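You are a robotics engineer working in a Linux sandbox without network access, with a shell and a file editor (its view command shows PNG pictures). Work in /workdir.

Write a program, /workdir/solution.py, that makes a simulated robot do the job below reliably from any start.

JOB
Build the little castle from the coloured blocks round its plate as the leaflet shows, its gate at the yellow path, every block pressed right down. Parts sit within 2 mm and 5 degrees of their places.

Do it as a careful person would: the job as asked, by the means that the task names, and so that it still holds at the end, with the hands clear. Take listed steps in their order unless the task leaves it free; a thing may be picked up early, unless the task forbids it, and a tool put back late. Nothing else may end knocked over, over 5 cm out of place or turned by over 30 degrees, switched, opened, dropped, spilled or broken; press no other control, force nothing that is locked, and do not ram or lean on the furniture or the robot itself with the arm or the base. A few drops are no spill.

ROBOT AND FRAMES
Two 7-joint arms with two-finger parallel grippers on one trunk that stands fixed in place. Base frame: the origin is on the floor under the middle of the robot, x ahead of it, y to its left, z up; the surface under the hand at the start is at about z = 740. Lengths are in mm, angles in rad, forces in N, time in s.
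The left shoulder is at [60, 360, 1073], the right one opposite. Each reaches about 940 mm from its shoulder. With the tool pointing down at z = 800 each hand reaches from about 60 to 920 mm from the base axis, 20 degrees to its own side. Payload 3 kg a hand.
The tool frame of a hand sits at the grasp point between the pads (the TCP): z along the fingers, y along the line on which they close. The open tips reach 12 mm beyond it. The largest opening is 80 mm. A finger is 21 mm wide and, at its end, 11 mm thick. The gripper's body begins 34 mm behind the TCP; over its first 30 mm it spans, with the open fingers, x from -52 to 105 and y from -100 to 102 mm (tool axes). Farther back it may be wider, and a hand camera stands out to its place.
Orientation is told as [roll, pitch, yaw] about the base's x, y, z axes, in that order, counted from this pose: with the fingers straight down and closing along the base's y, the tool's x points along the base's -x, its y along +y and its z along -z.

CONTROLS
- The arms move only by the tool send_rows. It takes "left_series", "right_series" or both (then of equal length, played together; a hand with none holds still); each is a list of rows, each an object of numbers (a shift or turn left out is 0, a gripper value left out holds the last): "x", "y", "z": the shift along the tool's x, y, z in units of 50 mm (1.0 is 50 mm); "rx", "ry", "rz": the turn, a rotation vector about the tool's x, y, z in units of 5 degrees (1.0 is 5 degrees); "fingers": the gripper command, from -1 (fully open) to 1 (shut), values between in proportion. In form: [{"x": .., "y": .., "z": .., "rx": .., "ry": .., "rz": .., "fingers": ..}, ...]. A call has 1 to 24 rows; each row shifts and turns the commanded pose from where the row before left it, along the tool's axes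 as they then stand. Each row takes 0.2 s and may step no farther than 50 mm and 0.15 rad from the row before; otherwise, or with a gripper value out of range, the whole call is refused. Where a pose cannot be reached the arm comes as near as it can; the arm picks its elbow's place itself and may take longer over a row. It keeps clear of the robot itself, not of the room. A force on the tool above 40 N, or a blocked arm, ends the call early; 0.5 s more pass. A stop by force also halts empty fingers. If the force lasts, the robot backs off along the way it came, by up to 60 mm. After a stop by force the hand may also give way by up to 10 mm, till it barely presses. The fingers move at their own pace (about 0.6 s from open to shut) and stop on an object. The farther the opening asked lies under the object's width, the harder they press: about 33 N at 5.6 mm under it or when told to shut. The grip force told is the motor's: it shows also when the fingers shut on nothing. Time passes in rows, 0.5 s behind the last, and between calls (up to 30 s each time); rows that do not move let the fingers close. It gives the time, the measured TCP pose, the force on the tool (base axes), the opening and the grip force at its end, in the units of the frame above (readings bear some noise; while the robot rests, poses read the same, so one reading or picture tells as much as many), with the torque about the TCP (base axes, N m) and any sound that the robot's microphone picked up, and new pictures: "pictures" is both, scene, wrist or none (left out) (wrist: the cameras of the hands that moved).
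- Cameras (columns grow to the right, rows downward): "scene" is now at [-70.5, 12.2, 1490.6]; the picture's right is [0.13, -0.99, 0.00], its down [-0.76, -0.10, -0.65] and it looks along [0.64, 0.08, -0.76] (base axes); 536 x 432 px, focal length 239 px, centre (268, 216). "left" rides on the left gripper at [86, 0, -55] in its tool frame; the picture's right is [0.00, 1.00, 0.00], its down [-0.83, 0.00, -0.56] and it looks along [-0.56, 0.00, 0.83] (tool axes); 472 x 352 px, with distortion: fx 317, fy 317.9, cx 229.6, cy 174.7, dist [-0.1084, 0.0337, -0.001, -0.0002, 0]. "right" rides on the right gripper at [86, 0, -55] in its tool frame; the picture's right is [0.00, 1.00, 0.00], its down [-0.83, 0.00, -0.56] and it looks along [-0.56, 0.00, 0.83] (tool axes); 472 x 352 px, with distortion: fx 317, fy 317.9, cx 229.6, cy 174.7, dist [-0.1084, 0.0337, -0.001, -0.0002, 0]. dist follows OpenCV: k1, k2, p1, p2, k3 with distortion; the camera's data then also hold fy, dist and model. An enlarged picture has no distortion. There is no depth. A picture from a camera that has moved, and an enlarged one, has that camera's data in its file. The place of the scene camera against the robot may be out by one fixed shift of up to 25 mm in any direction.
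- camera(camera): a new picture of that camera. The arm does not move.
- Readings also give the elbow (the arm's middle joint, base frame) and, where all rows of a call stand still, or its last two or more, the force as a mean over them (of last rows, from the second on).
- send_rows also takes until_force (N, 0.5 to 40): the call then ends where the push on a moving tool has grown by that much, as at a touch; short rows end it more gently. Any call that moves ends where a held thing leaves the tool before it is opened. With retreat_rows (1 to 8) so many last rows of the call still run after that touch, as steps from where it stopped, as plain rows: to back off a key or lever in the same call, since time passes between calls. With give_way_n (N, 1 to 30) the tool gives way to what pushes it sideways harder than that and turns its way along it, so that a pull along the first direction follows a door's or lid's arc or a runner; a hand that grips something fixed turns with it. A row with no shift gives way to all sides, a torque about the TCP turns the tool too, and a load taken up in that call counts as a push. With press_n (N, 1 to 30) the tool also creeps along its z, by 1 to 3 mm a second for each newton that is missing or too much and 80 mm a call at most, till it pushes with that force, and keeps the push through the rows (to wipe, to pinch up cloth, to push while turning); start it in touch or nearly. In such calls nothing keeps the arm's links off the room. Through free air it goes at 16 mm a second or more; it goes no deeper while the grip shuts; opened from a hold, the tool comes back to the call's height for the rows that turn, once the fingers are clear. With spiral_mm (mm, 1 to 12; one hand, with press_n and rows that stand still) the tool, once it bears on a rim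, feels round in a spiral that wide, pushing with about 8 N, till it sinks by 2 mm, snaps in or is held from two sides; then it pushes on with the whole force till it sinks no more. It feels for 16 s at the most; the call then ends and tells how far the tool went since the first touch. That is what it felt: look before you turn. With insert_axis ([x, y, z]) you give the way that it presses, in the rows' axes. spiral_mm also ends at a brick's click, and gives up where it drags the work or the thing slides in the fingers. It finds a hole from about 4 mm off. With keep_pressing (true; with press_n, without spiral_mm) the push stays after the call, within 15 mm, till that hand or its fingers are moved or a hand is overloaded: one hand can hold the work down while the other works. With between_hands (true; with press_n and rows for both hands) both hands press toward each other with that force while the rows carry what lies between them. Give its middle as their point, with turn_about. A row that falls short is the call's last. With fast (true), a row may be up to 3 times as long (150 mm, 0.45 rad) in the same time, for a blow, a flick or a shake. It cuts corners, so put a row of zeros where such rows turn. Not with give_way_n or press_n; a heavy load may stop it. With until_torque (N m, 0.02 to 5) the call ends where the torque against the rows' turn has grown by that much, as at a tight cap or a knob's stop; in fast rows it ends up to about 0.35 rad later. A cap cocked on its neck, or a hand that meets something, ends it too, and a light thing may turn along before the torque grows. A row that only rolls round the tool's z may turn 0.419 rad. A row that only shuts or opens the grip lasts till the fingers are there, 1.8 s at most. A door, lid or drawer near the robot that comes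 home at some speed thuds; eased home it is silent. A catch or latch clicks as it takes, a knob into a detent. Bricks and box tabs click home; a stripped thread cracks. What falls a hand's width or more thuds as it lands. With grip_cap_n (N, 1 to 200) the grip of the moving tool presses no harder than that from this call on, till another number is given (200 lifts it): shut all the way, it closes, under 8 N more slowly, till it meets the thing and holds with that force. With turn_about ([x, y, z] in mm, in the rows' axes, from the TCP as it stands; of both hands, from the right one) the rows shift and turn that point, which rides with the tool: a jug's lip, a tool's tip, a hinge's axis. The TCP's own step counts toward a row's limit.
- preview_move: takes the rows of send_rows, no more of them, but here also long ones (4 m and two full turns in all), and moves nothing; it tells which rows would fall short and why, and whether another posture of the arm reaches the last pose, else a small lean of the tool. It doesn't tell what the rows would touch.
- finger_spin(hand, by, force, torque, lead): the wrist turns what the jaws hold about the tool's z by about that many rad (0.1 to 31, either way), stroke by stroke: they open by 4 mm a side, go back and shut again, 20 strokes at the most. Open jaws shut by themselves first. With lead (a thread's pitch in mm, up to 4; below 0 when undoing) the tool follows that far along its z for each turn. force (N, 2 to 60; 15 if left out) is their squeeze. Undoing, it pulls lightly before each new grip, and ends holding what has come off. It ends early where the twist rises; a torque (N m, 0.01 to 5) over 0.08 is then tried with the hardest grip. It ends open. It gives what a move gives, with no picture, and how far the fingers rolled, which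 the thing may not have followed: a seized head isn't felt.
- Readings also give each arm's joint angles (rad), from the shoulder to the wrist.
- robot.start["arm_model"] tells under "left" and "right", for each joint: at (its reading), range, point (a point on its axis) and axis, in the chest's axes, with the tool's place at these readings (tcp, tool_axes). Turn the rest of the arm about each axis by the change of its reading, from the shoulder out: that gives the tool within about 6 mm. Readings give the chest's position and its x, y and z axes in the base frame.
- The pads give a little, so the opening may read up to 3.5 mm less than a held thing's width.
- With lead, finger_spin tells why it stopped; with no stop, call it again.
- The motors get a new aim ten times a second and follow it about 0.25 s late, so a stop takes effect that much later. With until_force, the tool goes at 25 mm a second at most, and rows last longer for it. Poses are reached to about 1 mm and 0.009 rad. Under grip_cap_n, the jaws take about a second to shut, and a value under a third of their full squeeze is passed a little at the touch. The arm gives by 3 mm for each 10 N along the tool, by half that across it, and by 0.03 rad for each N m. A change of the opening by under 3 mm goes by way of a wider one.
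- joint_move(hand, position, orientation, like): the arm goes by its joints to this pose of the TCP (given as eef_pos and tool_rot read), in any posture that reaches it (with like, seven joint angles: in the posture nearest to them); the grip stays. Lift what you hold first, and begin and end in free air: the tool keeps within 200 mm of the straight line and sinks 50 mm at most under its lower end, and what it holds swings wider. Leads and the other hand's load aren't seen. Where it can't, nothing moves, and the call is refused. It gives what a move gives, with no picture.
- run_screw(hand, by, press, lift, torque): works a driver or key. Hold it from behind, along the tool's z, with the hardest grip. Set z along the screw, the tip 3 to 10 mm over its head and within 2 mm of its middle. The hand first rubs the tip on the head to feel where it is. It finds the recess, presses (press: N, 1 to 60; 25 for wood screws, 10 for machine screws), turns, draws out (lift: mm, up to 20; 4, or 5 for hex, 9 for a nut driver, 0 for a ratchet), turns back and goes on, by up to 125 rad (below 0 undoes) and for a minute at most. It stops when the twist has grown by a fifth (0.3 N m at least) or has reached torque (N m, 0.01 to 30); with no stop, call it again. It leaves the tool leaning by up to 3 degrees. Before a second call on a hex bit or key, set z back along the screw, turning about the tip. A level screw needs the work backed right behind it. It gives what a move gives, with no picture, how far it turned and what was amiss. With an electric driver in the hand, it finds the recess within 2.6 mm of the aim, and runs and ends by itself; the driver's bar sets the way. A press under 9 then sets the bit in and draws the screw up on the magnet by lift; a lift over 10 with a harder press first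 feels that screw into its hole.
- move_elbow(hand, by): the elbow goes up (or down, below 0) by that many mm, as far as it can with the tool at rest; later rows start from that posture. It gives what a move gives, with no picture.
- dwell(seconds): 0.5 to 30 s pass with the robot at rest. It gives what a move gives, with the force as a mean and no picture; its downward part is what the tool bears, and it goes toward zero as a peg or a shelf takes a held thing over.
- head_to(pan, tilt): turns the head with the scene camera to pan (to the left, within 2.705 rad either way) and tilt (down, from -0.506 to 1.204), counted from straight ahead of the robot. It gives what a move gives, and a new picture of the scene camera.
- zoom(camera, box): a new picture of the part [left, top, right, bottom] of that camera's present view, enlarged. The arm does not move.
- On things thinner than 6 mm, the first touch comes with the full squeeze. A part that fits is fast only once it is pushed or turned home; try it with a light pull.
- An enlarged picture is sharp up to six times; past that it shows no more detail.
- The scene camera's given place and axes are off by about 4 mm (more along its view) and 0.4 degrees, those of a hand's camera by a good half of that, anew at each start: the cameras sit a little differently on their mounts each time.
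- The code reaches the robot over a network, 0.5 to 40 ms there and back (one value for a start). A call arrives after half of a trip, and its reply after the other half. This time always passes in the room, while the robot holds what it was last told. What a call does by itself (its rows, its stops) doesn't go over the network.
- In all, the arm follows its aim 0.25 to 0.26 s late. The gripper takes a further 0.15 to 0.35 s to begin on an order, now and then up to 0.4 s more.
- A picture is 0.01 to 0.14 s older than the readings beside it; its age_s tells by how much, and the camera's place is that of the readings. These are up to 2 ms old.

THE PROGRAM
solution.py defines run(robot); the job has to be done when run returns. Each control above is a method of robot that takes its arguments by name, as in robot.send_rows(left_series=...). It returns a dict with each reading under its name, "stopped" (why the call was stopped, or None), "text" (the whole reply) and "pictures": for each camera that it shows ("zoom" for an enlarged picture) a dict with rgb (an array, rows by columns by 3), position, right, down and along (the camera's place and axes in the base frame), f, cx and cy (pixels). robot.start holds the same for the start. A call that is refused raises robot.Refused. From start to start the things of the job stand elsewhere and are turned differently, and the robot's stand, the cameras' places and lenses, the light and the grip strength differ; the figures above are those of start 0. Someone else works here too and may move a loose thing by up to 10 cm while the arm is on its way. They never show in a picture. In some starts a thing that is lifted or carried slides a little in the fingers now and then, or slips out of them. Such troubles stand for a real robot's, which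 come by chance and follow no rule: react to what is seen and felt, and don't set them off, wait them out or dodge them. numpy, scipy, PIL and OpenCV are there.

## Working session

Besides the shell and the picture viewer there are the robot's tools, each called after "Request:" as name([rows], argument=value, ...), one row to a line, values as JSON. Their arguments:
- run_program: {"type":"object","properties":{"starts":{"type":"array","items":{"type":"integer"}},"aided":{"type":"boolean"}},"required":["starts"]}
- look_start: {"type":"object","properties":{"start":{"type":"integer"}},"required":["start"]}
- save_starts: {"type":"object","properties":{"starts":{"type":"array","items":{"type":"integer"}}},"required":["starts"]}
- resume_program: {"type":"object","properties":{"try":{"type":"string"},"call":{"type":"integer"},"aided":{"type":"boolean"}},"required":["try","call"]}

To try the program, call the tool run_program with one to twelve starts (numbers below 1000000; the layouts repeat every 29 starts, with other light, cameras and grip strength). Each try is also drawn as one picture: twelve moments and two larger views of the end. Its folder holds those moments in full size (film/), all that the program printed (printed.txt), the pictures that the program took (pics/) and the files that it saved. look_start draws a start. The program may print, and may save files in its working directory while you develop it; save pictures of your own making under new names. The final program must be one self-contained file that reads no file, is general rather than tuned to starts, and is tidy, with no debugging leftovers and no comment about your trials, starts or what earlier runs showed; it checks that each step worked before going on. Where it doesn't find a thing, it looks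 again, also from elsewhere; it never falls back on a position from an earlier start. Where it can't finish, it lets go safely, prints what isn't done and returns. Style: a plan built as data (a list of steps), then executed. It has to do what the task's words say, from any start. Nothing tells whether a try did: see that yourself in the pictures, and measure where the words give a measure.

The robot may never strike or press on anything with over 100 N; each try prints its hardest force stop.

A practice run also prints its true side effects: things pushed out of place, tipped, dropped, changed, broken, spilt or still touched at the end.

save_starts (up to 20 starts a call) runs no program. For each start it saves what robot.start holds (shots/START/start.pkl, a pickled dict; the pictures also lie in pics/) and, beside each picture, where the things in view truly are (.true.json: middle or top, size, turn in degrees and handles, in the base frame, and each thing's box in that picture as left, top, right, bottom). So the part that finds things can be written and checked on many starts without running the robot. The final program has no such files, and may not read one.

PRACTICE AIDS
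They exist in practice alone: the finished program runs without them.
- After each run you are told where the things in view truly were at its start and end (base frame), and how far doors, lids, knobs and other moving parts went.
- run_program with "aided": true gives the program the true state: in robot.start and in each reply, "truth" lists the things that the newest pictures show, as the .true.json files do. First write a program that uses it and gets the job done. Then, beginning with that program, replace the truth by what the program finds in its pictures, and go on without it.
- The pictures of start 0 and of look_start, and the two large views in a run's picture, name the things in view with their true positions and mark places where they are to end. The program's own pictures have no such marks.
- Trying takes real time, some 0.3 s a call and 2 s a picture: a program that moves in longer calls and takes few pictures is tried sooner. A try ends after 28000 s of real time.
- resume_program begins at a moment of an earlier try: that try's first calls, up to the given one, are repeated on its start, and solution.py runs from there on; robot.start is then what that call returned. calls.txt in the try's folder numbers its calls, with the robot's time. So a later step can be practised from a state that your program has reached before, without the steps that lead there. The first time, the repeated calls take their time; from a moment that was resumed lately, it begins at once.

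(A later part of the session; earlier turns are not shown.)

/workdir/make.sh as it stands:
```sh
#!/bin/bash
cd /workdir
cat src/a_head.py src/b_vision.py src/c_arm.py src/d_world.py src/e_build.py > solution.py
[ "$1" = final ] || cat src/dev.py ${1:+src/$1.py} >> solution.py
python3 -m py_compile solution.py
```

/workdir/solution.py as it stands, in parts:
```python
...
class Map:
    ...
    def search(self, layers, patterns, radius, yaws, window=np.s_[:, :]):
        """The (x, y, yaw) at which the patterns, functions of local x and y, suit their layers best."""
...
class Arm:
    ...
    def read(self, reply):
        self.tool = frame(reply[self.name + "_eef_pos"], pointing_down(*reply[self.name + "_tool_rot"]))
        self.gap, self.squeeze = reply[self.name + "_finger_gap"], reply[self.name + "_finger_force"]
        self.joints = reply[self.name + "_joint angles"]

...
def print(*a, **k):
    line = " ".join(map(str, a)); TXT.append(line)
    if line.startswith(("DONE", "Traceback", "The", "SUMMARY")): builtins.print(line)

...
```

```bash
cd /workdir; grep "FAR\|BEFORE\|AFTER\|DRAG\|RELAY\|press_n\|!!\|tamp\|stray" runs/045_start591/dev.txt | cut -c1-220 | head -40
```

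```text
FAR 946 left yellow2 c=[912.3 258.  769. ] yaw 48.1 grasp [ 0.   10.13 34.78] lean 38/38 open 80 -> yellow2 c=[946. 255. 769.] yaw 80.0
BEFORE yellow2 c=[947.1 255.6 769. ] yaw 80.5  | truth two-s d=[ 1.1 -0.4  0. ] dyaw -0.5 tilt 0
 #52 DRAG 25.5s yellow2 c=[947.1 255.6 769. ] yaw 80.5 (array([-34.77,   9.32,   0.  ]), 'left', np.float64(0.8))
   #56 t=1234.3 left 8 rows {'press_n': 5, 'insert_axis': [0.6929127748456025, 0.18566541844508777, 0.6967067093471814]} -> [910.9 253.6 814.3] [-0.255, -0.773, 0.1] F=[1.2 0.  5.9] gap 0.0 elbow z 1117 | 
   #88 stray 3.6s 5 views yellow2 c=[912.5 264.6 769. ] yaw 80.4 | truth two-s d=[ 0.5 -0.4 -0. ] dyaw 0.4 tilt 0
AFTER yellow2 c=[912.5 264.6 769. ] yaw 80.4  | truth two-s d=[ 0.5 -0.4 -0. ] dyaw 0.4 tilt 0
 #89 RELAY 3.9s left yellow2 c=[912.5 264.6 769. ] yaw 80.4 grasp [ 0.    9.75 35.03] lean 30/30 open 80 -> yellow2 c=[795.  280.1 769. ] yaw 0.0
  !! #112 press_on: stopped in row 1 (left hand): the held thing left the tool; the commanded pose is now the measured one
   #143 stray 3.8s 5 views yellow2 c=[819.4 264.6 769. ] yaw 2.5 | truth two-s d=[ 0.4 -0.4  0. ] dyaw -0.5 tilt 0
  #168 tamp [-0.3 -0.3]
  #189 tamp [-0.4]
  #215 tamp [-0.5]
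```

```bash
cd /workdir; cp -r src tmp/src_v9; ./make.sh final; python3 - <<'E'
import ast,re,collections
s=open('solution.py').read(); t=ast.parse(s)
names=collections.Counter(re.findall(r'[A-Za-z_]\w*',s))
for n in ast.walk(t):
    if isinstance(n,(ast.FunctionDef,ast.ClassDef)) and names[n.name]<2: print('unused',n.name)
    if isinstance(n,ast.Name) and isinstance(n.ctx,ast.Store) and names[n.id]<2: print('unused var',n.id,n.lineno)
print(len(s.splitlines()),max(map(len,s.splitlines())))
print([l for l in s.splitlines() if re.search(r'truth|open\(|pickle|print\(|start \d|trial[^s)\[, :]',l)])
E
md5sum solution.py
```

```text
1796 120
['        def footprint(x, y, half=half_length(studs)):', '            print("Step %d, %s: %s." % (slot.step, describe(slot), error))', '            print("The %s hand is not at its rest: %s." % (arm.name, error))', '        print("Not done: step %d, %s." % (slot.step, describe(slot)))']
eac2a6d8e46dfe3249939059860e6745  solution.py
```

Request:
run_program(starts=[661,692,723,754,785,816,847,878,909,940], aided=false)

```text
start 661: the program ran to its end; ended at 1129 s after 575 calls; force stops 0; side effects: none; picture: runs/046_start661/film.png
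truly, at the start (base frame, mm): three-stud castle block middle [822.0, 231.0, 769.0], turned -76.0 degrees; three-stud castle block middle [744.0, -386.0, 769.0], turned -160.0 degrees; three-stud castle block middle [626.0, -283.0, 769.0], turned -101.0 degrees; three-stud castle block middle [616.0, 421.0, 769.0], turned 28.0 degrees; two-stud castle block middle [546.0, -205.0, 769.0], turned 109.0 degrees; two-stud castle block middle [737.0, 97.0, 769.0], turned -126.0 degrees; one-stud castle block middle [529.0, 222.0, 769.0], turned -76.0 degrees; one-stud castle block middle [717.0, -16.0, 769.0], turned 152.0 degrees; two-stud castle block middle [725.0, 215.0, 769.0], turned -118.0 degrees; two-stud castle block middle [628.0, -376.0, 769.0], turned 177.0 degrees; four-stud castle block middle [794.0, -207.0, 769.0], turned -104.0 degrees; two-stud castle block middle [590.0, 240.0, 769.0], turned -98.0 degrees; two-stud castle block middle [779.0, -27.0, 769.0], turned -100.0 degrees; one-stud castle block middle [705.0, -204.0, 769.0], turned -73.0 degrees; one-stud castle block middle [698.0, 292.0, 769.0], turned 90.0 degrees; two-stud castle block middle [710.0, 421.0, 769.0], turned -77.0 degrees
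truly, at the end (base frame, mm): three-stud castle block middle [616.0, -125.0, 778.0], turned -180.0 degrees; three-stud castle block middle [551.0, -92.0, 778.0], turned -90.0 degrees; three-stud castle block middle [551.0, 72.0, 778.0], turned 90.0 degrees; two-stud castle block middle [567.0, -125.0, 818.0], turned -180.0 degrees; two-stud castle block middle [551.0, -10.0, 898.0], turned -90.0 degrees; one-stud castle block middle [649.0, 105.0, 818.0], turned -90.0 degrees; one-stud castle block middle [649.0, -125.0, 818.0], turned -180.0 degrees; two-stud castle block middle [551.0, 56.0, 818.0], turned -90.0 degrees; two-stud castle block middle [551.0, -76.0, 818.0], turned -90.0 degrees; four-stud castle block middle [551.0, -10.0, 858.0], turned -90.0 degrees; two-stud castle block middle [551.0, 89.0, 858.0], turned -90.0 degrees; two-stud castle block middle [551.0, -109.0, 858.0], turned -90.0 degrees; one-stud castle block middle [551.0, -125.0, 898.0], turned -90.0 degrees; one-stud castle block middle [550.0, 105.0, 898.0], turned 90.0 degrees; two-stud castle block middle [567.0, 105.0, 818.0], turned 0.0 degrees; one-stud castle block middle [550.0, 105.0, 938.0], turned -90.0 degrees
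Step 8, yellow 2-stud block: stopped in row 11 (left hand): the held thing left the tool; the commanded pose is now the measured one.

start 692: the program ran to its end; ended at 1016 s after 518 calls; force stops 0; side effects: none; picture: runs/046_start692/film.png
truly, at the start (base frame, mm): three-stud castle block middle [721.0, 205.0, 769.0], turned -88.0 degrees; three-stud castle block middle [663.0, -395.0, 769.0], turned 53.0 degrees; three-stud castle block middle [505.0, -244.0, 769.0], turned -94.0 degrees; three-stud castle block middle [534.0, 370.0, 769.0], turned 12.0 degrees; two-stud castle block middle [393.0, -251.0, 769.0], turned -85.0 degrees; two-stud castle block middle [621.0, 94.0, 769.0], turned -46.0 degrees; one-stud castle block middle [407.0, 202.0, 769.0], turned -42.0 degrees; one-stud castle block middle [643.0, -67.0, 769.0], turned -26.0 degrees; two-stud castle block middle [565.0, 201.0, 769.0], turned -99.0 degrees; two-stud castle block middle [537.0, -390.0, 769.0], turned -49.0 degrees; four-stud castle block middle [664.0, -235.0, 769.0], turned -107.0 degrees; two-stud castle block middle [487.0, 219.0, 769.0], turned -65.0 degrees; two-stud castle block middle [622.0, -7.0, 769.0], turned 173.0 degrees; one-stud castle block middle [583.0, -252.0, 769.0], turned -104.0 degrees; one-stud castle block middle [370.0, 293.0, 769.0], turned 105.0 degrees; two-stud castle block middle [635.0, 292.0, 769.0], turned -66.0 degrees
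truly, at the end (base frame, mm): three-stud castle block middle [517.0, -125.0, 778.0], turned 0.0 degrees; three-stud castle block middle [451.0, -92.0, 778.0], turned -90.0 degrees; three-stud castle block middle [450.0, 73.0, 778.0], turned -90.0 degrees; two-stud castle block middle [467.0, -125.0, 818.0], turned 0.0 degrees; two-stud castle block middle [451.0, -10.0, 898.0], turned -90.0 degrees; one-stud castle block middle [549.0, 106.0, 818.0], turned 0.0 degrees; one-stud castle block middle [550.0, -125.0, 818.0], turned 0.0 degrees; two-stud castle block middle [450.0, 56.0, 818.0], turned -90.0 degrees; two-stud castle block middle [451.0, -76.0, 818.0], turned -90.0 degrees; four-stud castle block middle [451.0, -10.0, 858.0], turned -90.0 degrees; two-stud castle block middle [450.0, 89.0, 858.0], turned -90.0 degrees; two-stud castle block middle [451.0, -109.0, 858.0], turned 90.0 degrees; one-stud castle block middle [451.0, -125.0, 898.0], turned -90.0 degrees; one-stud castle block middle [450.0, 106.0, 898.0], turned 90.0 degrees; two-stud castle block middle [467.0, 106.0, 818.0], turned 0.0 degrees; one-stud castle block middle [450.0, 106.0, 938.0], turned -90.0 degrees
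Step 4, green 1-stud block: the block, or something near it, is not where it was.

start 723: the program ran to its end; ended at 986 s after 507 calls; force stops 0; side effects: none; picture: runs/046_start723/film.png
truly, at the start (base frame, mm): three-stud castle block middle [639.0, 304.0, 769.0], turned -108.0 degrees; three-stud castle block middle [515.0, -439.0, 769.0], turned 25.0 degrees; three-stud castle block middle [501.0, -182.0, 769.0], turned -96.0 degrees; three-stud castle block middle [505.0, 466.0, 769.0], turned 1.0 degrees; two-stud castle block middle [440.0, -215.0, 769.0], turned 89.0 degrees; two-stud castle block middle [641.0, 179.0, 769.0], turned -100.0 degrees; one-stud castle block middle [370.0, 238.0, 769.0], turned -67.0 degrees; one-stud castle block middle [626.0, -90.0, 769.0], turned -111.0 degrees; two-stud castle block middle [574.0, 281.0, 769.0], turned -87.0 degrees; two-stud castle block middle [488.0, -349.0, 769.0], turned -50.0 degrees; four-stud castle block middle [659.0, -241.0, 769.0], turned -85.0 degrees; two-stud castle block middle [500.0, 293.0, 769.0], turned -77.0 degrees; two-stud castle block middle [637.0, 73.0, 769.0], turned -56.0 degrees; one-stud castle block middle [577.0, -189.0, 769.0], turned -96.0 degrees; one-stud castle block middle [375.0, 298.0, 769.0], turned -26.0 degrees; two-stud castle block middle [705.0, 415.0, 769.0], turned -70.0 degrees
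truly, at the end (base frame, mm): three-stud castle block middle [516.0, -75.0, 778.0], turned 0.0 degrees; three-stud castle block middle [451.0, -42.0, 778.0], turned -90.0 degrees; three-stud castle block middle [451.0, 123.0, 778.0], turned -90.0 degrees; two-stud castle block middle [467.0, -75.0, 818.0], turned 0.0 degrees; two-stud castle block middle [451.0, 40.0, 898.0], turned 90.0 degrees; one-stud castle block middle [549.0, 156.0, 818.0], turned 0.0 degrees; one-stud castle block middle [549.0, -75.0, 818.0], turned -90.0 degrees; two-stud castle block middle [451.0, 106.0, 818.0], turned -90.0 degrees; two-stud castle block middle [451.0, -26.0, 818.0], turned -90.0 degrees; four-stud castle block middle [451.0, 40.0, 858.0], turned -90.0 degrees; two-stud castle block middle [451.0, 139.0, 858.0], turned -90.0 degrees; two-stud castle block middle [451.0, -59.0, 858.0], turned -90.0 degrees; one-stud castle block middle [451.0, -75.0, 898.0], turned -90.0 degrees; one-stud castle block middle [451.0, 156.0, 898.0], turned 0.0 degrees; two-stud castle block middle [467.0, 156.0, 818.0], turned 0.0 degrees; one-stud castle block middle [451.0, 156.0, 938.0], turned -90.0 degrees

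start 754: the program ran to its end; ended at 1174 s after 576 calls; force stops 0; side effects: none; picture: runs/046_start754/film.png
truly, at the start (base frame, mm): three-stud castle block middle [720.0, 294.0, 769.0], turned -69.0 degrees; three-stud castle block middle [706.0, -397.0, 769.0], turned 137.0 degrees; three-stud castle block middle [505.0, -219.0, 769.0], turned -98.0 degrees; three-stud castle block middle [448.0, 475.0, 769.0], turned 31.0 degrees; two-stud castle block middle [443.0, -200.0, 769.0], turned -94.0 degrees; two-stud castle block middle [743.0, 103.0, 769.0], turned -98.0 degrees; one-stud castle block middle [464.0, 248.0, 769.0], turned -79.0 degrees; one-stud castle block middle [702.0, -70.0, 769.0], turned 105.0 degrees; two-stud castle block middle [591.0, 336.0, 769.0], turned -80.0 degrees; two-stud castle block middle [402.0, -301.0, 769.0], turned 46.0 degrees; four-stud castle block middle [729.0, -185.0, 769.0], turned -67.0 degrees; two-stud castle block middle [629.0, 153.0, 769.0], turned -93.0 degrees; two-stud castle block middle [629.0, 32.0, 769.0], turned -86.0 degrees; one-stud castle block middle [608.0, -95.0, 769.0], turned -109.0 degrees; one-stud castle block middle [383.0, 314.0, 769.0], turned -134.0 degrees; two-stud castle block middle [672.0, 460.0, 769.0], turned -75.0 degrees
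truly, at the end (base frame, mm): three-stud castle block middle [517.0, -75.0, 778.0], turned -180.0 degrees; three-stud castle block middle [451.0, -42.0, 778.0], turned -90.0 degrees; three-stud castle block middle [450.0, 123.0, 778.0], turned -90.0 degrees; two-stud castle block middle [467.0, -75.0, 818.0], turned -180.0 degrees; two-stud castle block middle [450.0, 40.0, 898.0], turned 90.0 degrees; one-stud castle block middle [549.0, 156.0, 818.0], turned 0.0 degrees; one-stud castle block middle [550.0, -75.0, 818.0], turned -180.0 degrees; two-stud castle block middle [450.0, 106.0, 818.0], turned -90.0 degrees; two-stud castle block middle [451.0, -26.0, 818.0], turned 90.0 degrees; four-stud castle block middle [450.0, 40.0, 858.0], turned -90.0 degrees; two-stud castle block middle [450.0, 139.0, 858.0], turned 90.0 degrees; two-stud castle block middle [451.0, -59.0, 858.0], turned -90.0 degrees; one-stud castle block middle [451.0, -75.0, 898.0], turned -180.0 degrees; one-stud castle block middle [450.0, 156.0, 898.0], turned -90.0 degrees; two-stud castle block middle [467.0, 156.0, 818.0], turned -180.0 degrees; one-stud castle block middle [450.0, 156.0, 938.0], turned -90.0 degrees
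Step 4, yellow 2-stud block: the block, or something near it, is not where it was.

start 785: the program ran to its end; ended at 1205 s after 573 calls; force stops 0; side effects: none; picture: runs/046_start785/film.png
truly, at the start (base frame, mm): three-stud castle block middle [685.0, 178.0, 769.0], turned -88.0 degrees; three-stud castle block middle [688.0, -521.0, 769.0], turned 110.0 degrees; three-stud castle block middle [530.0, -284.0, 769.0], turned -83.0 degrees; three-stud castle block middle [467.0, 355.0, 769.0], turned 1.0 degrees; two-stud castle block middle [371.0, -318.0, 769.0], turned -82.0 degrees; two-stud castle block middle [678.0, 33.0, 769.0], turned -108.0 degrees; one-stud castle block middle [425.0, 198.0, 769.0], turned -82.0 degrees; one-stud castle block middle [608.0, -199.0, 769.0], turned -131.0 degrees; two-stud castle block middle [622.0, 186.0, 769.0], turned -111.0 degrees; two-stud castle block middle [498.0, -452.0, 769.0], turned -28.0 degrees; four-stud castle block middle [679.0, -301.0, 769.0], turned -95.0 degrees; two-stud castle block middle [540.0, 152.0, 769.0], turned -56.0 degrees; two-stud castle block middle [650.0, -69.0, 769.0], turned -71.0 degrees; one-stud castle block middle [622.0, -286.0, 769.0], turned -96.0 degrees; one-stud castle block middle [544.0, 283.0, 769.0], turned -25.0 degrees; two-stud castle block middle [642.0, 305.0, 769.0], turned -113.0 degrees
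truly, at the end (base frame, mm): three-stud castle block middle [516.0, 56.0, 778.0], turned 180.0 degrees; three-stud castle block middle [516.0, -175.0, 778.0], turned 180.0 degrees; three-stud castle block middle [451.0, -142.0, 778.0], turned -90.0 degrees; three-stud castle block middle [451.0, 23.0, 778.0], turned -90.0 degrees; two-stud castle block middle [467.0, -175.0, 818.0], turned 0.0 degrees; two-stud castle block middle [451.0, -60.0, 898.0], turned -90.0 degrees; one-stud castle block middle [549.0, 56.0, 818.0], turned -90.0 degrees; one-stud castle block middle [549.0, -175.0, 818.0], turned -90.0 degrees; two-stud castle block middle [451.0, 6.0, 818.0], turned 90.0 degrees; two-stud castle block middle [451.0, -126.0, 818.0], turned -90.0 degrees; four-stud castle block middle [451.0, -60.0, 858.0], turned -90.0 degrees; two-stud castle block middle [451.0, 39.0, 858.0], turned 90.0 degrees; two-stud castle block middle [451.0, -159.0, 858.0], turned -90.0 degrees; one-stud castle block middle [451.0, -175.0, 898.0], turned -90.0 degrees; one-stud castle block middle [451.0, 56.0, 898.0], turned 0.0 degrees; two-stud castle block middle [467.0, 56.0, 818.0], turned -180.0 degrees
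Step 2, blue 3-stud block: the block is not in the fingers as it should be.
Step 2, blue 3-stud block: the block, or something near it, is not where it was.

start 816: the program ran to its end; ended at 1042 s after 522 calls; force stops 0; side effects: none; picture: runs/046_start816/film.png
truly, at the start (base frame, mm): three-stud castle block middle [750.0, 212.0, 769.0], turned -105.0 degrees; three-stud castle block middle [703.0, -488.0, 769.0], turned -80.0 degrees; three-stud castle block middle [602.0, -302.0, 769.0], turned -97.0 degrees; three-stud castle block middle [552.0, 350.0, 769.0], turned 9.0 degrees; two-stud castle block middle [527.0, -279.0, 769.0], turned -88.0 degrees; two-stud castle block middle [829.0, 51.0, 769.0], turned -89.0 degrees; one-stud castle block middle [579.0, 123.0, 769.0], turned -93.0 degrees; one-stud castle block middle [729.0, -44.0, 769.0], turned -29.0 degrees; two-stud castle block middle [657.0, 147.0, 769.0], turned -98.0 degrees; two-stud castle block middle [620.0, -418.0, 769.0], turned -4.0 degrees; four-stud castle block middle [790.0, -247.0, 769.0], turned -88.0 degrees; two-stud castle block middle [726.0, 77.0, 769.0], turned -78.0 degrees; two-stud castle block middle [784.0, -119.0, 769.0], turned -78.0 degrees; one-stud castle block middle [691.0, -270.0, 769.0], turned -62.0 degrees; one-stud castle block middle [529.0, 227.0, 769.0], turned -108.0 degrees; two-stud castle block middle [708.0, 357.0, 769.0], turned -124.0 degrees
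truly, at the end (base frame, mm): three-stud castle block middle [617.0, -175.0, 778.0], turned 0.0 degrees; three-stud castle block middle [551.0, -142.0, 778.0], turned -90.0 degrees; three-stud castle block middle [550.0, 23.0, 778.0], turned -90.0 degrees; two-stud castle block middle [567.0, -175.0, 818.0], turned -180.0 degrees; two-stud castle block middle [551.0, -60.0, 898.0], turned 90.0 degrees; one-stud castle block middle [650.0, -175.0, 818.0], turned 0.0 degrees; two-stud castle block middle [551.0, 6.0, 818.0], turned -90.0 degrees; two-stud castle block middle [551.0, -126.0, 818.0], turned 90.0 degrees; four-stud castle block middle [551.0, -60.0, 858.0], turned -90.0 degrees; two-stud castle block middle [550.0, 39.0, 858.0], turned -90.0 degrees; two-stud castle block middle [551.0, -159.0, 858.0], turned -90.0 degrees; one-stud castle block middle [551.0, -175.0, 898.0], turned -90.0 degrees; one-stud castle block middle [550.0, 56.0, 898.0], turned -90.0 degrees; two-stud castle block middle [567.0, 56.0, 818.0], turned -180.0 degrees; one-stud castle block middle [550.0, 56.0, 938.0], turned -90.0 degrees

start 847: the program ran to its end; ended at 1160 s after 570 calls; force stops 0; side effects: none; picture: runs/046_start847/film.png
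truly, at the start (base frame, mm): three-stud castle block middle [717.0, 242.0, 769.0], turned -95.0 degrees; three-stud castle block middle [715.0, -434.0, 769.0], turned 65.0 degrees; three-stud castle block middle [519.0, -235.0, 769.0], turned -103.0 degrees; three-stud castle block middle [474.0, 410.0, 769.0], turned -21.0 degrees; two-stud castle block middle [375.0, -211.0, 769.0], turned -80.0 degrees; two-stud castle block middle [667.0, 139.0, 769.0], turned -145.0 degrees; one-stud castle block middle [409.0, 190.0, 769.0], turned -70.0 degrees; one-stud castle block middle [680.0, -132.0, 769.0], turned 70.0 degrees; two-stud castle block middle [562.0, 235.0, 769.0], turned -98.0 degrees; two-stud castle block middle [607.0, -382.0, 769.0], turned -59.0 degrees; four-stud castle block middle [677.0, -250.0, 769.0], turned -67.0 degrees; two-stud castle block middle [496.0, 199.0, 769.0], turned -87.0 degrees; two-stud castle block middle [634.0, 47.0, 769.0], turned -101.0 degrees; one-stud castle block middle [591.0, -192.0, 769.0], turned -105.0 degrees; one-stud castle block middle [416.0, 295.0, 769.0], turned -123.0 degrees; two-stud castle block middle [596.0, 345.0, 769.0], turned -107.0 degrees
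truly, at the end (base frame, mm): three-stud castle block middle [517.0, -125.0, 778.0], turned -180.0 degrees; three-stud castle block middle [451.0, -92.0, 778.0], turned -90.0 degrees; three-stud castle block middle [450.0, 73.0, 778.0], turned -90.0 degrees; two-stud castle block middle [467.0, -125.0, 818.0], turned 0.0 degrees; two-stud castle block middle [451.0, -10.0, 898.0], turned -90.0 degrees; one-stud castle block middle [549.0, 106.0, 818.0], turned 0.0 degrees; one-stud castle block middle [550.0, -125.0, 818.0], turned 0.0 degrees; two-stud castle block middle [450.0, 56.0, 818.0], turned -90.0 degrees; two-stud castle block middle [451.0, -76.0, 818.0], turned -90.0 degrees; four-stud castle block middle [451.0, -10.0, 858.0], turned -90.0 degrees; two-stud castle block middle [450.0, 89.0, 858.0], turned -90.0 degrees; two-stud castle block middle [451.0, -109.0, 858.0], turned -90.0 degrees; one-stud castle block middle [451.0, -125.0, 898.0], turned -180.0 degrees; one-stud castle block middle [450.0, 106.0, 898.0], turned -90.0 degrees; two-stud castle block middle [467.0, 106.0, 818.0], turned -180.0 degrees; one-stud castle block middle [450.0, 106.0, 938.0], turned -90.0 degrees

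start 878: the program ran to its end; ended at 1045 s after 519 calls; force stops 0; side effects: none; picture: runs/046_start878/film.png
truly, at the start (base frame, mm): three-stud castle block middle [663.0, 111.0, 769.0], turned -74.0 degrees; three-stud castle block middle [563.0, -650.0, 769.0], turned -42.0 degrees; three-stud castle block middle [515.0, -391.0, 769.0], turned -87.0 degrees; three-stud castle block middle [530.0, 204.0, 769.0], turned 0.0 degrees; two-stud castle block middle [407.0, -345.0, 769.0], turned -110.0 degrees; two-stud castle block middle [693.0, -76.0, 769.0], turned -99.0 degrees; one-stud castle block middle [500.0, 90.0, 769.0], turned -57.0 degrees; one-stud castle block middle [623.0, -166.0, 769.0], turned -82.0 degrees; two-stud castle block middle [575.0, 53.0, 769.0], turned -75.0 degrees; two-stud castle block middle [465.0, -531.0, 769.0], turned -32.0 degrees; four-stud castle block middle [678.0, -437.0, 769.0], turned -75.0 degrees; two-stud castle block middle [375.0, -12.0, 769.0], turned -96.0 degrees; two-stud castle block middle [605.0, -259.0, 769.0], turned -101.0 degrees; one-stud castle block middle [702.0, -290.0, 769.0], turned -87.0 degrees; one-stud castle block middle [451.0, 31.0, 769.0], turned -113.0 degrees; two-stud castle block middle [651.0, 269.0, 769.0], turned -111.0 degrees
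truly, at the end (base frame, mm): three-stud castle block middle [517.0, -44.0, 778.0], turned 0.0 degrees; three-stud castle block middle [517.0, -275.0, 778.0], turned 0.0 degrees; three-stud castle block middle [451.0, -242.0, 778.0], turned -90.0 degrees; three-stud castle block middle [451.0, -77.0, 778.0], turned -90.0 degrees; two-stud castle block middle [467.0, -275.0, 818.0], turned -180.0 degrees; two-stud castle block middle [451.0, -160.0, 898.0], turned -90.0 degrees; one-stud castle block middle [550.0, -44.0, 818.0], turned 0.0 degrees; one-stud castle block middle [550.0, -275.0, 818.0], turned -90.0 degrees; two-stud castle block middle [451.0, -94.0, 818.0], turned -90.0 degrees; two-stud castle block middle [451.0, -226.0, 818.0], turned 90.0 degrees; four-stud castle block middle [451.0, -160.0, 858.0], turned -90.0 degrees; two-stud castle block middle [451.0, -61.0, 858.0], turned -90.0 degrees; two-stud castle block middle [451.0, -259.0, 858.0], turned -90.0 degrees; one-stud castle block middle [451.0, -275.0, 898.0], turned 0.0 degrees; one-stud castle block middle [450.0, -44.0, 898.0], turned 0.0 degrees; two-stud castle block middle [467.0, -44.0, 818.0], turned -180.0 degrees

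start 909: the program ran to its end; ended at 1127 s after 564 calls; force stops 0; side effects: none; picture: runs/046_start909/film.png
truly, at the start (base frame, mm): three-stud castle block middle [704.0, 37.0, 769.0], turned -84.0 degrees; three-stud castle block middle [697.0, -568.0, 769.0], turned 99.0 degrees; three-stud castle block middle [629.0, -322.0, 769.0], turned -89.0 degrees; three-stud castle block middle [579.0, 294.0, 769.0], turned 8.0 degrees; two-stud castle block middle [495.0, -277.0, 769.0], turned -27.0 degrees; two-stud castle block middle [806.0, 82.0, 769.0], turned 179.0 degrees; one-stud castle block middle [562.0, 74.0, 769.0], turned -46.0 degrees; one-stud castle block middle [822.0, -275.0, 769.0], turned 85.0 degrees; two-stud castle block middle [679.0, 186.0, 769.0], turned -95.0 degrees; two-stud castle block middle [531.0, -405.0, 769.0], turned 8.0 degrees; four-stud castle block middle [760.0, -246.0, 769.0], turned -80.0 degrees; two-stud castle block middle [603.0, 150.0, 769.0], turned -84.0 degrees; two-stud castle block middle [794.0, -86.0, 769.0], turned -112.0 degrees; one-stud castle block middle [691.0, -287.0, 769.0], turned -98.0 degrees; one-stud castle block middle [499.0, 222.0, 769.0], turned 20.0 degrees; two-stud castle block middle [724.0, 318.0, 769.0], turned -73.0 degrees
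truly, at the end (base frame, mm): three-stud castle block middle [617.0, -225.0, 778.0], turned -180.0 degrees; three-stud castle block middle [551.0, -192.0, 778.0], turned -90.0 degrees; three-stud castle block middle [551.0, -27.0, 778.0], turned -90.0 degrees; two-stud castle block middle [567.0, -225.0, 818.0], turned -180.0 degrees; two-stud castle block middle [551.0, -110.0, 898.0], turned 90.0 degrees; one-stud castle block middle [650.0, -225.0, 818.0], turned 90.0 degrees; two-stud castle block middle [551.0, -44.0, 818.0], turned -90.0 degrees; two-stud castle block middle [551.0, -176.0, 818.0], turned 90.0 degrees; four-stud castle block middle [551.0, -110.0, 858.0], turned 90.0 degrees; two-stud castle block middle [550.0, -11.0, 858.0], turned -90.0 degrees; two-stud castle block middle [551.0, -209.0, 858.0], turned -90.0 degrees; one-stud castle block middle [551.0, -225.0, 898.0], turned -90.0 degrees; one-stud castle block middle [550.0, 6.0, 898.0], turned 0.0 degrees; two-stud castle block middle [567.0, 6.0, 818.0], turned 0.0 degrees; one-stud castle block middle [550.0, 6.0, 938.0], turned -90.0 degrees
Step 2, blue 3-stud block: the block, or something near it, is not where it was.

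start 940: the program ran to its end; ended at 1059 s after 541 calls; force stops 0; side effects: none; picture: runs/046_start940/film.png
truly, at the start (base frame, mm): three-stud castle block middle [728.0, 214.0, 769.0], turned -85.0 degrees; three-stud castle block middle [779.0, -474.0, 769.0], turned -116.0 degrees; three-stud castle block middle [623.0, -268.0, 769.0], turned -104.0 degrees; three-stud castle block middle [623.0, 357.0, 769.0], turned 13.0 degrees; two-stud castle block middle [519.0, -329.0, 769.0], turned -39.0 degrees; two-stud castle block middle [699.0, 88.0, 769.0], turned -89.0 degrees; one-stud castle block middle [516.0, 206.0, 769.0], turned -66.0 degrees; one-stud castle block middle [773.0, -101.0, 769.0], turned -70.0 degrees; two-stud castle block middle [753.0, 93.0, 769.0], turned -100.0 degrees; two-stud castle block middle [568.0, -431.0, 769.0], turned -23.0 degrees; four-stud castle block middle [835.0, -265.0, 769.0], turned -70.0 degrees; two-stud castle block middle [586.0, 217.0, 769.0], turned -80.0 degrees; two-stud castle block middle [708.0, -57.0, 769.0], turned -71.0 degrees; one-stud castle block middle [690.0, -274.0, 769.0], turned -96.0 degrees; one-stud castle block middle [659.0, 286.0, 769.0], turned 5.0 degrees; two-stud castle block middle [859.0, 231.0, 769.0], turned 20.0 degrees
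truly, at the end (base frame, mm): three-stud castle block middle [616.0, -175.0, 778.0], turned 180.0 degrees; three-stud castle block middle [551.0, -142.0, 778.0], turned -90.0 degrees; three-stud castle block middle [551.0, 22.0, 778.0], turned 90.0 degrees; two-stud castle block middle [567.0, -175.0, 818.0], turned 0.0 degrees; two-stud castle block middle [567.0, 55.0, 818.0], turned -180.0 degrees; one-stud castle block middle [649.0, -175.0, 818.0], turned -90.0 degrees; two-stud castle block middle [551.0, 6.0, 818.0], turned 90.0 degrees; two-stud castle block middle [550.0, -126.0, 818.0], turned 90.0 degrees; four-stud castle block middle [551.0, -60.0, 858.0], turned -90.0 degrees; two-stud castle block middle [551.0, 39.0, 858.0], turned -90.0 degrees; two-stud castle block middle [550.0, -159.0, 858.0], turned -90.0 degrees; one-stud castle block middle [550.0, -175.0, 898.0], turned -90.0 degrees; one-stud castle block middle [550.0, 55.0, 898.0], turned 0.0 degrees; two-stud castle block middle [551.0, -60.0, 898.0], turned -90.0 degrees; one-stud castle block middle [550.0, 55.0, 938.0], turned -90.0 degrees
```

```bash
cd /workdir; ls runs/046_start785 runs/046_start785/film; ls runs/046_start785/pics | sort -n | tail -6; tail -3 runs/046_start785/calls.txt; cat runs/046_start*/printed.txt; python3 -c "
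from PIL import Image;import glob
for f in sorted(glob.glob('runs/046_start785/film/*'))[-4:]:
    try: print(f,Image.open(f).size)
    except Exception as e: print(f,'-')"
```

```text
runs/046_start785:
calls.txt
film
film.png
pics
printed.txt
solution.py

runs/046_start785/film:
00_0s.png
01_36s.png
02_77s.png
03_102s.png
04_170s.png
05_277s.png
06_391s.png
07_567s.png
08_789s.png
09_921s.png
10_1081s.png
11_1205s.png
592_right.json
592_right.png
605_right.json
605_right.png
612_right.json
612_right.png
571 1199.4 s send_rows
572 1203.9 s send_rows
573 1205.0 s joint_move
Step 8, yellow 2-stud block: stopped in row 11 (left hand): the held thing left the tool; the commanded pose is now the measured one.
Step 4, green 1-stud block: the block, or something near it, is not where it was.
Step 4, yellow 2-stud block: the block, or something near it, is not where it was.
Step 2, blue 3-stud block: the block is not in the fingers as it should be.
Step 2, blue 3-stud block: the block, or something near it, is not where it was.
Step 2, blue 3-stud block: the block, or something near it, is not where it was.
runs/046_start785/film/08_789s.png (640, 400)
runs/046_start785/film/09_921s.png (640, 400)
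runs/046_start785/film/10_1081s.png (640, 400)
runs/046_start785/film/11_1205s.png (640, 400)
```

```bash
cd /workdir; python3 - <<'E'
from PIL import Image, ImageDraw
import glob, numpy as np
S=[661,692,723,754,785,816,847,878,909,940]
W,H=150,170
out=Image.new('RGB',(5*W*2+0,2*H*2))
out=Image.new('RGB',(5*330,2*374))
for i,s in enumerate(S):
    im=Image.open(sorted(glob.glob(f'runs/046_start{s}/film/*'))[-1]).convert('RGB')
    a=np.array(im).astype(int)
    m=(a[...,0]>2.2*a[...,1]+10)&(a[...,0]>2.2*a[...,2])&(abs(a[...,1]-a[...,2])<14)&(a[...,0]>110); m[250:]=0; m[:150]=0; m[:,:200]=0; m[:,450:]=0
    y,x=np.median(np.nonzero(m),1)
    c=im.crop((int(x-55),int(y-92),int(x+55),int(y+33))).resize((330,374),Image.LANCZOS)
    ImageDraw.Draw(c).text((4,4),str(s),fill='white')
    out.paste(c,(i%5*330,i//5*374))
out.save('tmp/m.png')
out=Image.new('RGB',(5*330,4*246))
for i,s in enumerate(S):
    fs=sorted(glob.glob(f'runs/046_start{s}/pics/*.png'),key=lambda f:int(f.split('/')[-1].split('_')[0]))
    for k,f in enumerate(fs[-2:]):
        c=Image.open(f).convert('RGB').resize((330,246)); ImageDraw.Draw(c).text((4,4),str(s),fill='black')
        out.paste(c,(i%5*330,(i//5*2+k)*246))
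out.save('tmp/m2.png')
E
```

```text
(no output)
```

View /workdir/tmp/m.png

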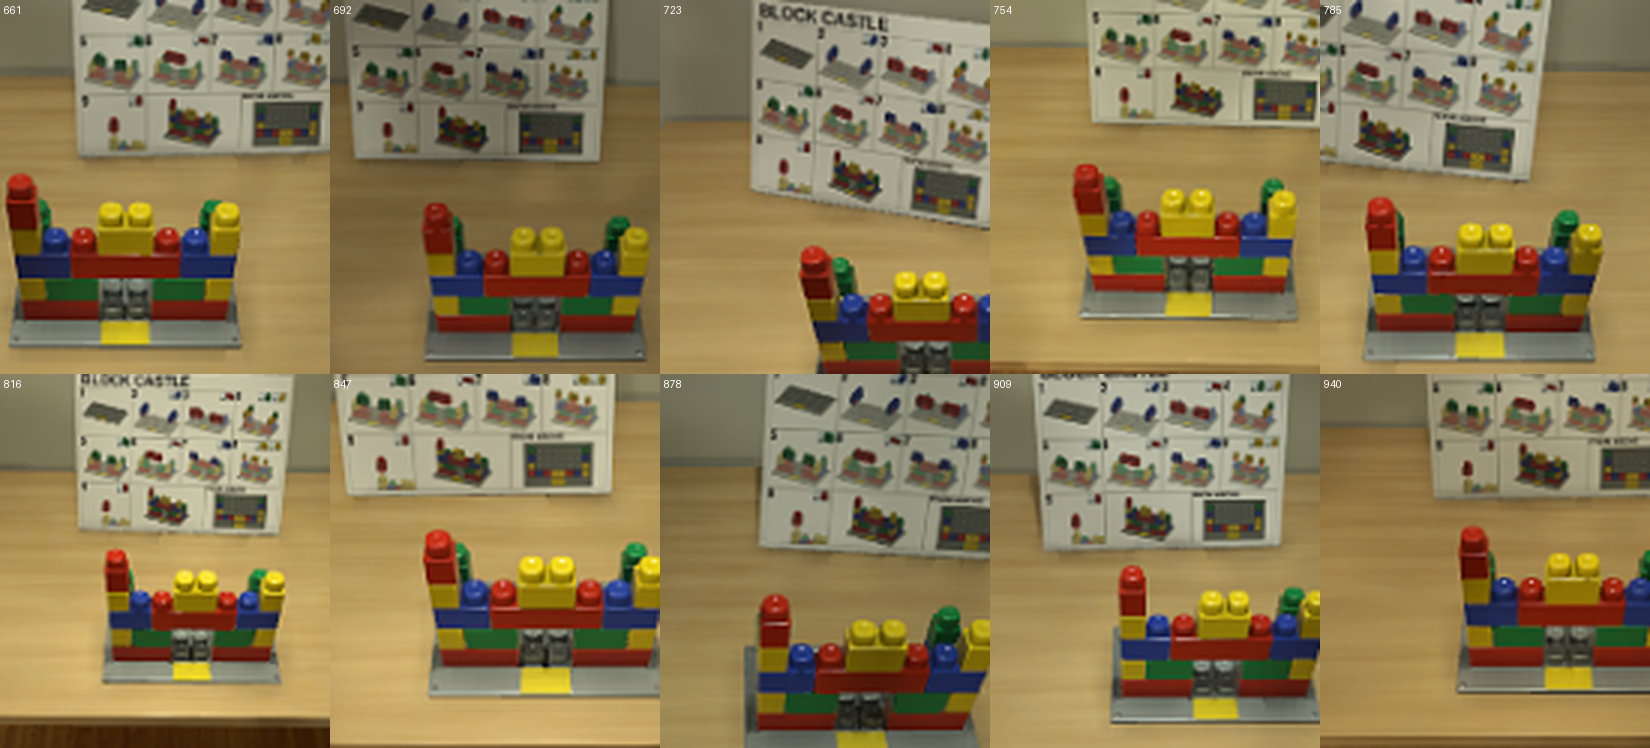

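View /workdir/tmp/m2.png

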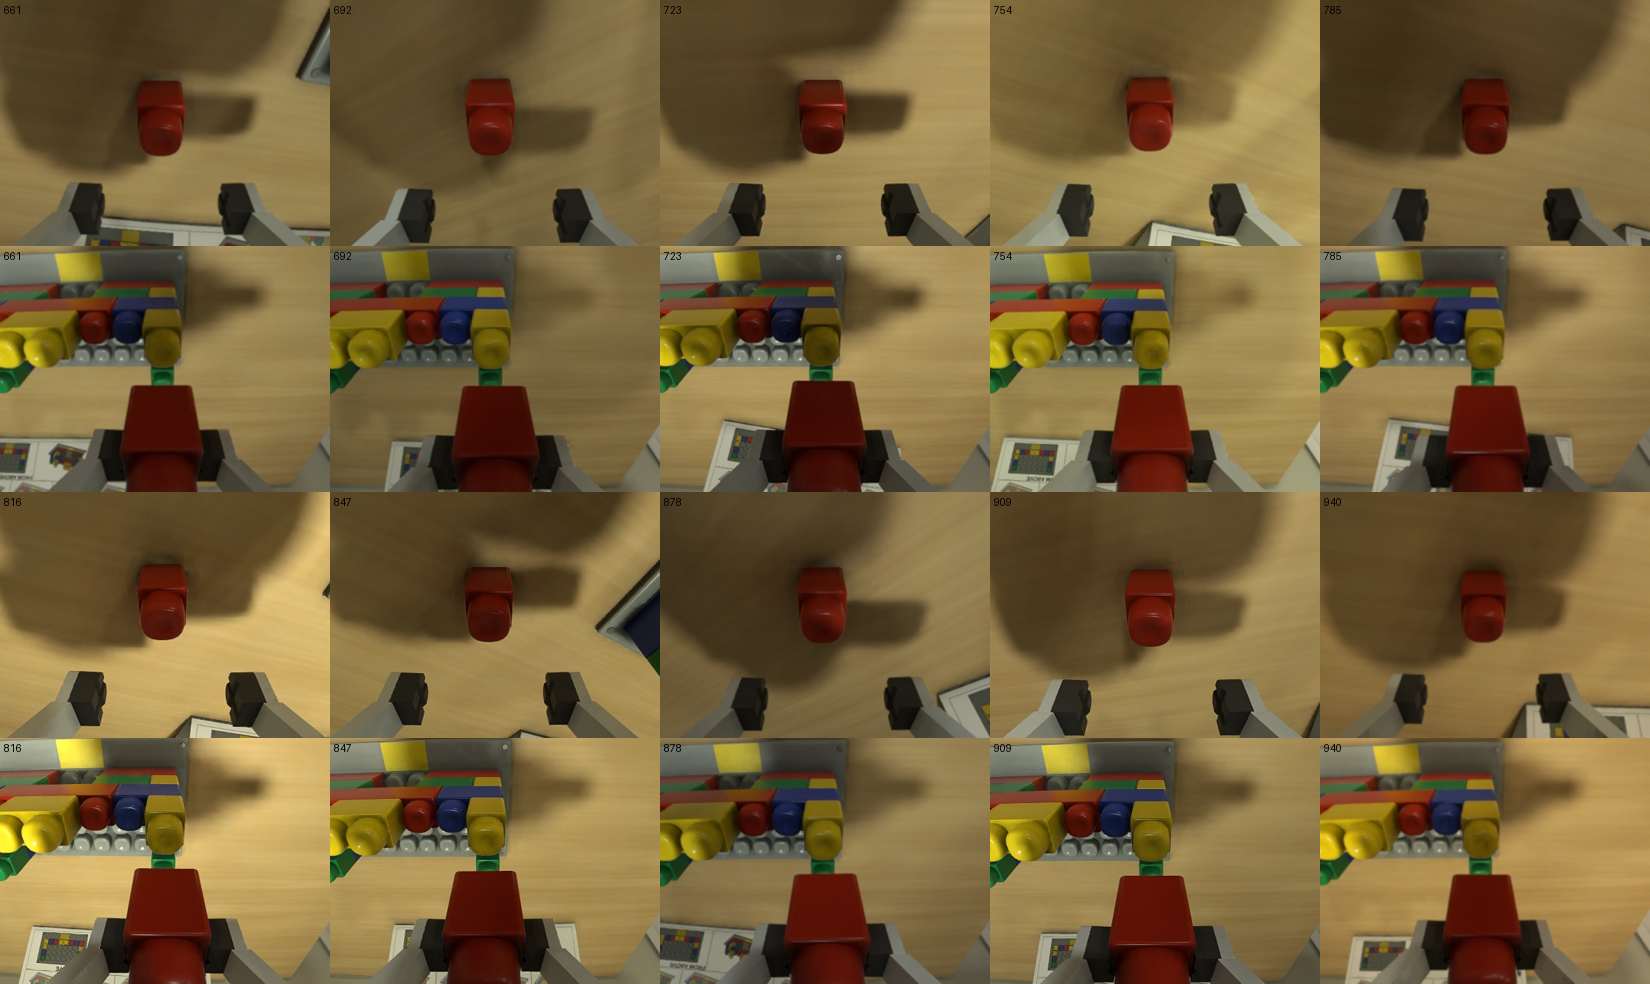

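```bash
cd /workdir; python3 - <<'E'
from PIL import Image, ImageDraw
import glob, numpy as np, re
# leaflets for layouts 20..28
out=Image.new('RGB',(5*330,2*260))
k=0
for lay in range(20,29):
    ds=[d for d in sorted(glob.glob('runs/0*_start*')) if int(re.search(r'start(\d+)',d)[1])%29==lay and glob.glob(d+'/film/11_*')]
    im=Image.open(glob.glob(ds[-1]+'/film/11_*')[0]).convert('RGB')
    a=np.array(im).astype(int); g=a.min(2).astype(float); g[205:]=0; g[:95]=0; g[:,:225]=0; g[:,420:]=0
    import cv2
    e=cv2.blur(np.abs(cv2.Laplacian(a.mean(2),cv2.CV_64F)),(80,60))*(g>0); y,x=np.unravel_index(e.argmax(),e.shape)
    c=im.crop((x-66,y-52,x+66,y+52)).resize((330,260),Image.LANCZOS); ImageDraw.Draw(c).text((4,4),f'{lay} {ds[-1][5:]}',fill='white')
    out.paste(c,(k%5*330,k//5*260)); k+=1
out.save('tmp/m.png')
E
for s in 785 661 692 754 909; do echo $s $(ls runs/046_start$s/pics/*.png | xargs -n1 basename | sort -n | sed 's/.png//; s/_left/l/; s/_right/r/; s/_scene/s/' | tr '\n' ' '); done
```

```text
785 000l 000r 000s 006s 009r 013l 016l 021l 025l 032r 035r 039r 042r 049l 051l 054l 056l 060r 063r 065r 067r 072l 082l 088l 097l 099l 101l 103l 108r 110r 112r 115r 120l 123l 125l 127l 129l 133l 142l 151l 157l 181r 186l 188l 190l 192l 196r 198r 200r 202r 205r 207r 209r 211r 213r 217r 225r 247l 255l 276r 284r 303r 309r 323r 331r 349l 356l 377r 383r 402l 412l 433r 443r 460r 469r 486l 494l 512l 520l 538l 544l 560r 567r 585r 592r 605r 612r
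661 000l 000r 000s 006s 009l 011l 014l 019l 022l 029r 031r 036r 040r 047l 049l 052l 054l 058r 061r 063r 065r 071l 081l 092r 102r 112l 122l 142r 153r 177l 186l 207r 217r 237l 243l 259r 267r 284l 294l 315r 323r 346l 354l 374r 382r 401r 410r 430l 438l 459r 470r 489l 496l 511l 522l 524l 526l 528l 532r 534r 536r 538r 543l 545l 547l 549l 551l 554l 561l 581r 588r 604r 612r
692 000l 000r 000s 006s 009r 013l 016l 020l 023l 032r 034r 038r 041r 048l 050l 053l 055l 059r 062r 064r 066r 071l 081l 101r 111r 132l 141l 161r 170r 190l 196l 212l 217l 219l 221l 223l 227r 229r 231r 233r 236r 238r 240r 243r 245r 249r 256r 275l 283l 304r 311r 332l 340l 360r 368r 388r 395r 414l 423l 443l 452l 471l 477l 494l 502l 522r 532r 548r 556r
754 000l 000r 000s 006s 009l 013l 015l 019l 022l 029r 032r 037r 041r 048l 050l 053l 055l 059r 062r 064r 066r 071l 079l 090r 100r 110l 119l 139r 149r 170l 179l 187l 189l 196l 199l 216l 226l 244l 253l 268r 275r 294l 297l 299l 301l 303l 307r 309r 311r 314r 318l 320l 323l 325l 327l 331l 341l 358l 365l 382l 390l 409r 418r 438r 446r 467l 477l 495r 505r 525l 532l 547l 554l 561l 567l 585r 591r 605r 614r
909 000l 000r 000s 008s 011r 016l 018l 023l 026l 033r 036r 040r 044r 051l 054l 056l 058l 062r 064r 067r 069r 075r 085r 094r 103r 114l 121l 144r 149l 151l 153l 155l 158r 161r 163r 165r 168r 170r 172r 174r 177r 182r 192r 214l 223l 243r 253r 272l 282l 300r 308r 325l 333l 354r 364r 384l 394l 414r 423r 443r 452r 472l 480l 498r 506r 527l 533l 548l 556l 577r 584r 598r 605r
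```

View /workdir/tmp/m.png

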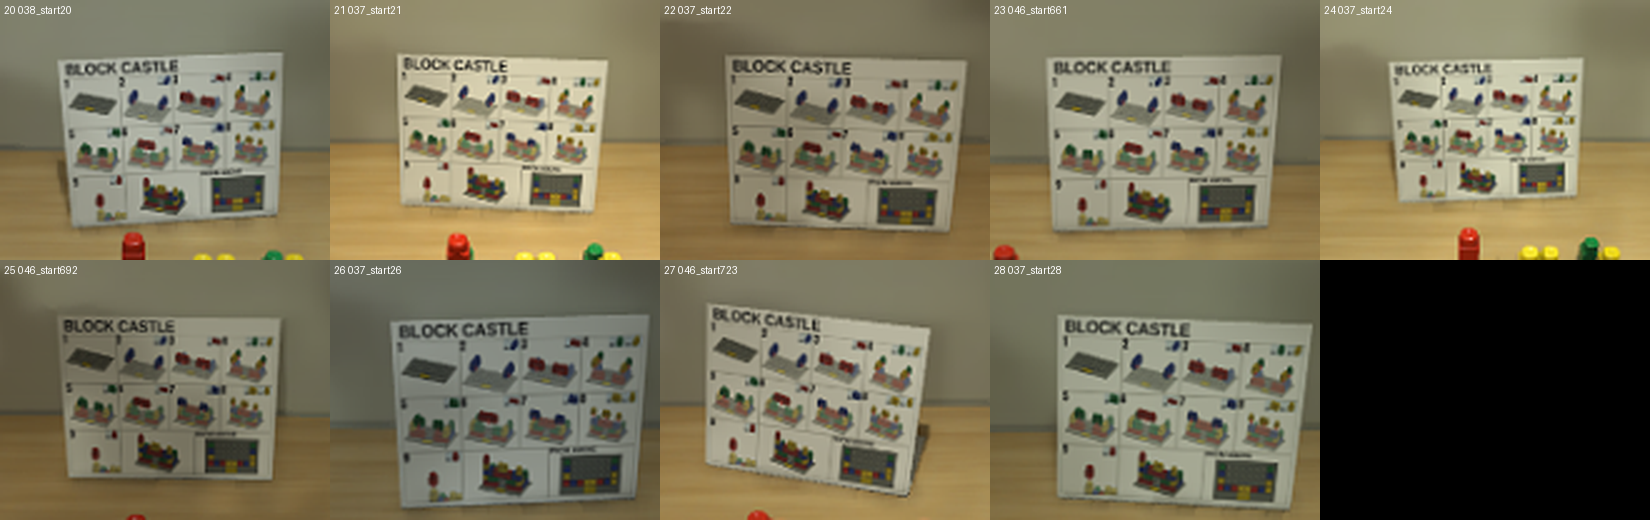

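```bash
cd /workdir; python3 - <<'E'
from PIL import Image, ImageDraw
import glob
L=[(785,72),(785,82),(785,88),(785,181),(785,217),(661,511),(661,545),(661,554),(692,212),(692,249),(754,294),(754,331),(909,144),(909,182)]
out=Image.new('RGB',(5*330,3*246))
for i,(s,n) in enumerate(L):
    c=Image.open(glob.glob(f'runs/046_start{s}/pics/{n:03d}_*.png')[0]).convert('RGB').resize((330,246)); ImageDraw.Draw(c).text((4,4),f'{s} #{n}',fill='white')
    out.paste(c,(i%5*330,i//5*246))
out.save('tmp/m.png')
E
```

```text
(no output)
```

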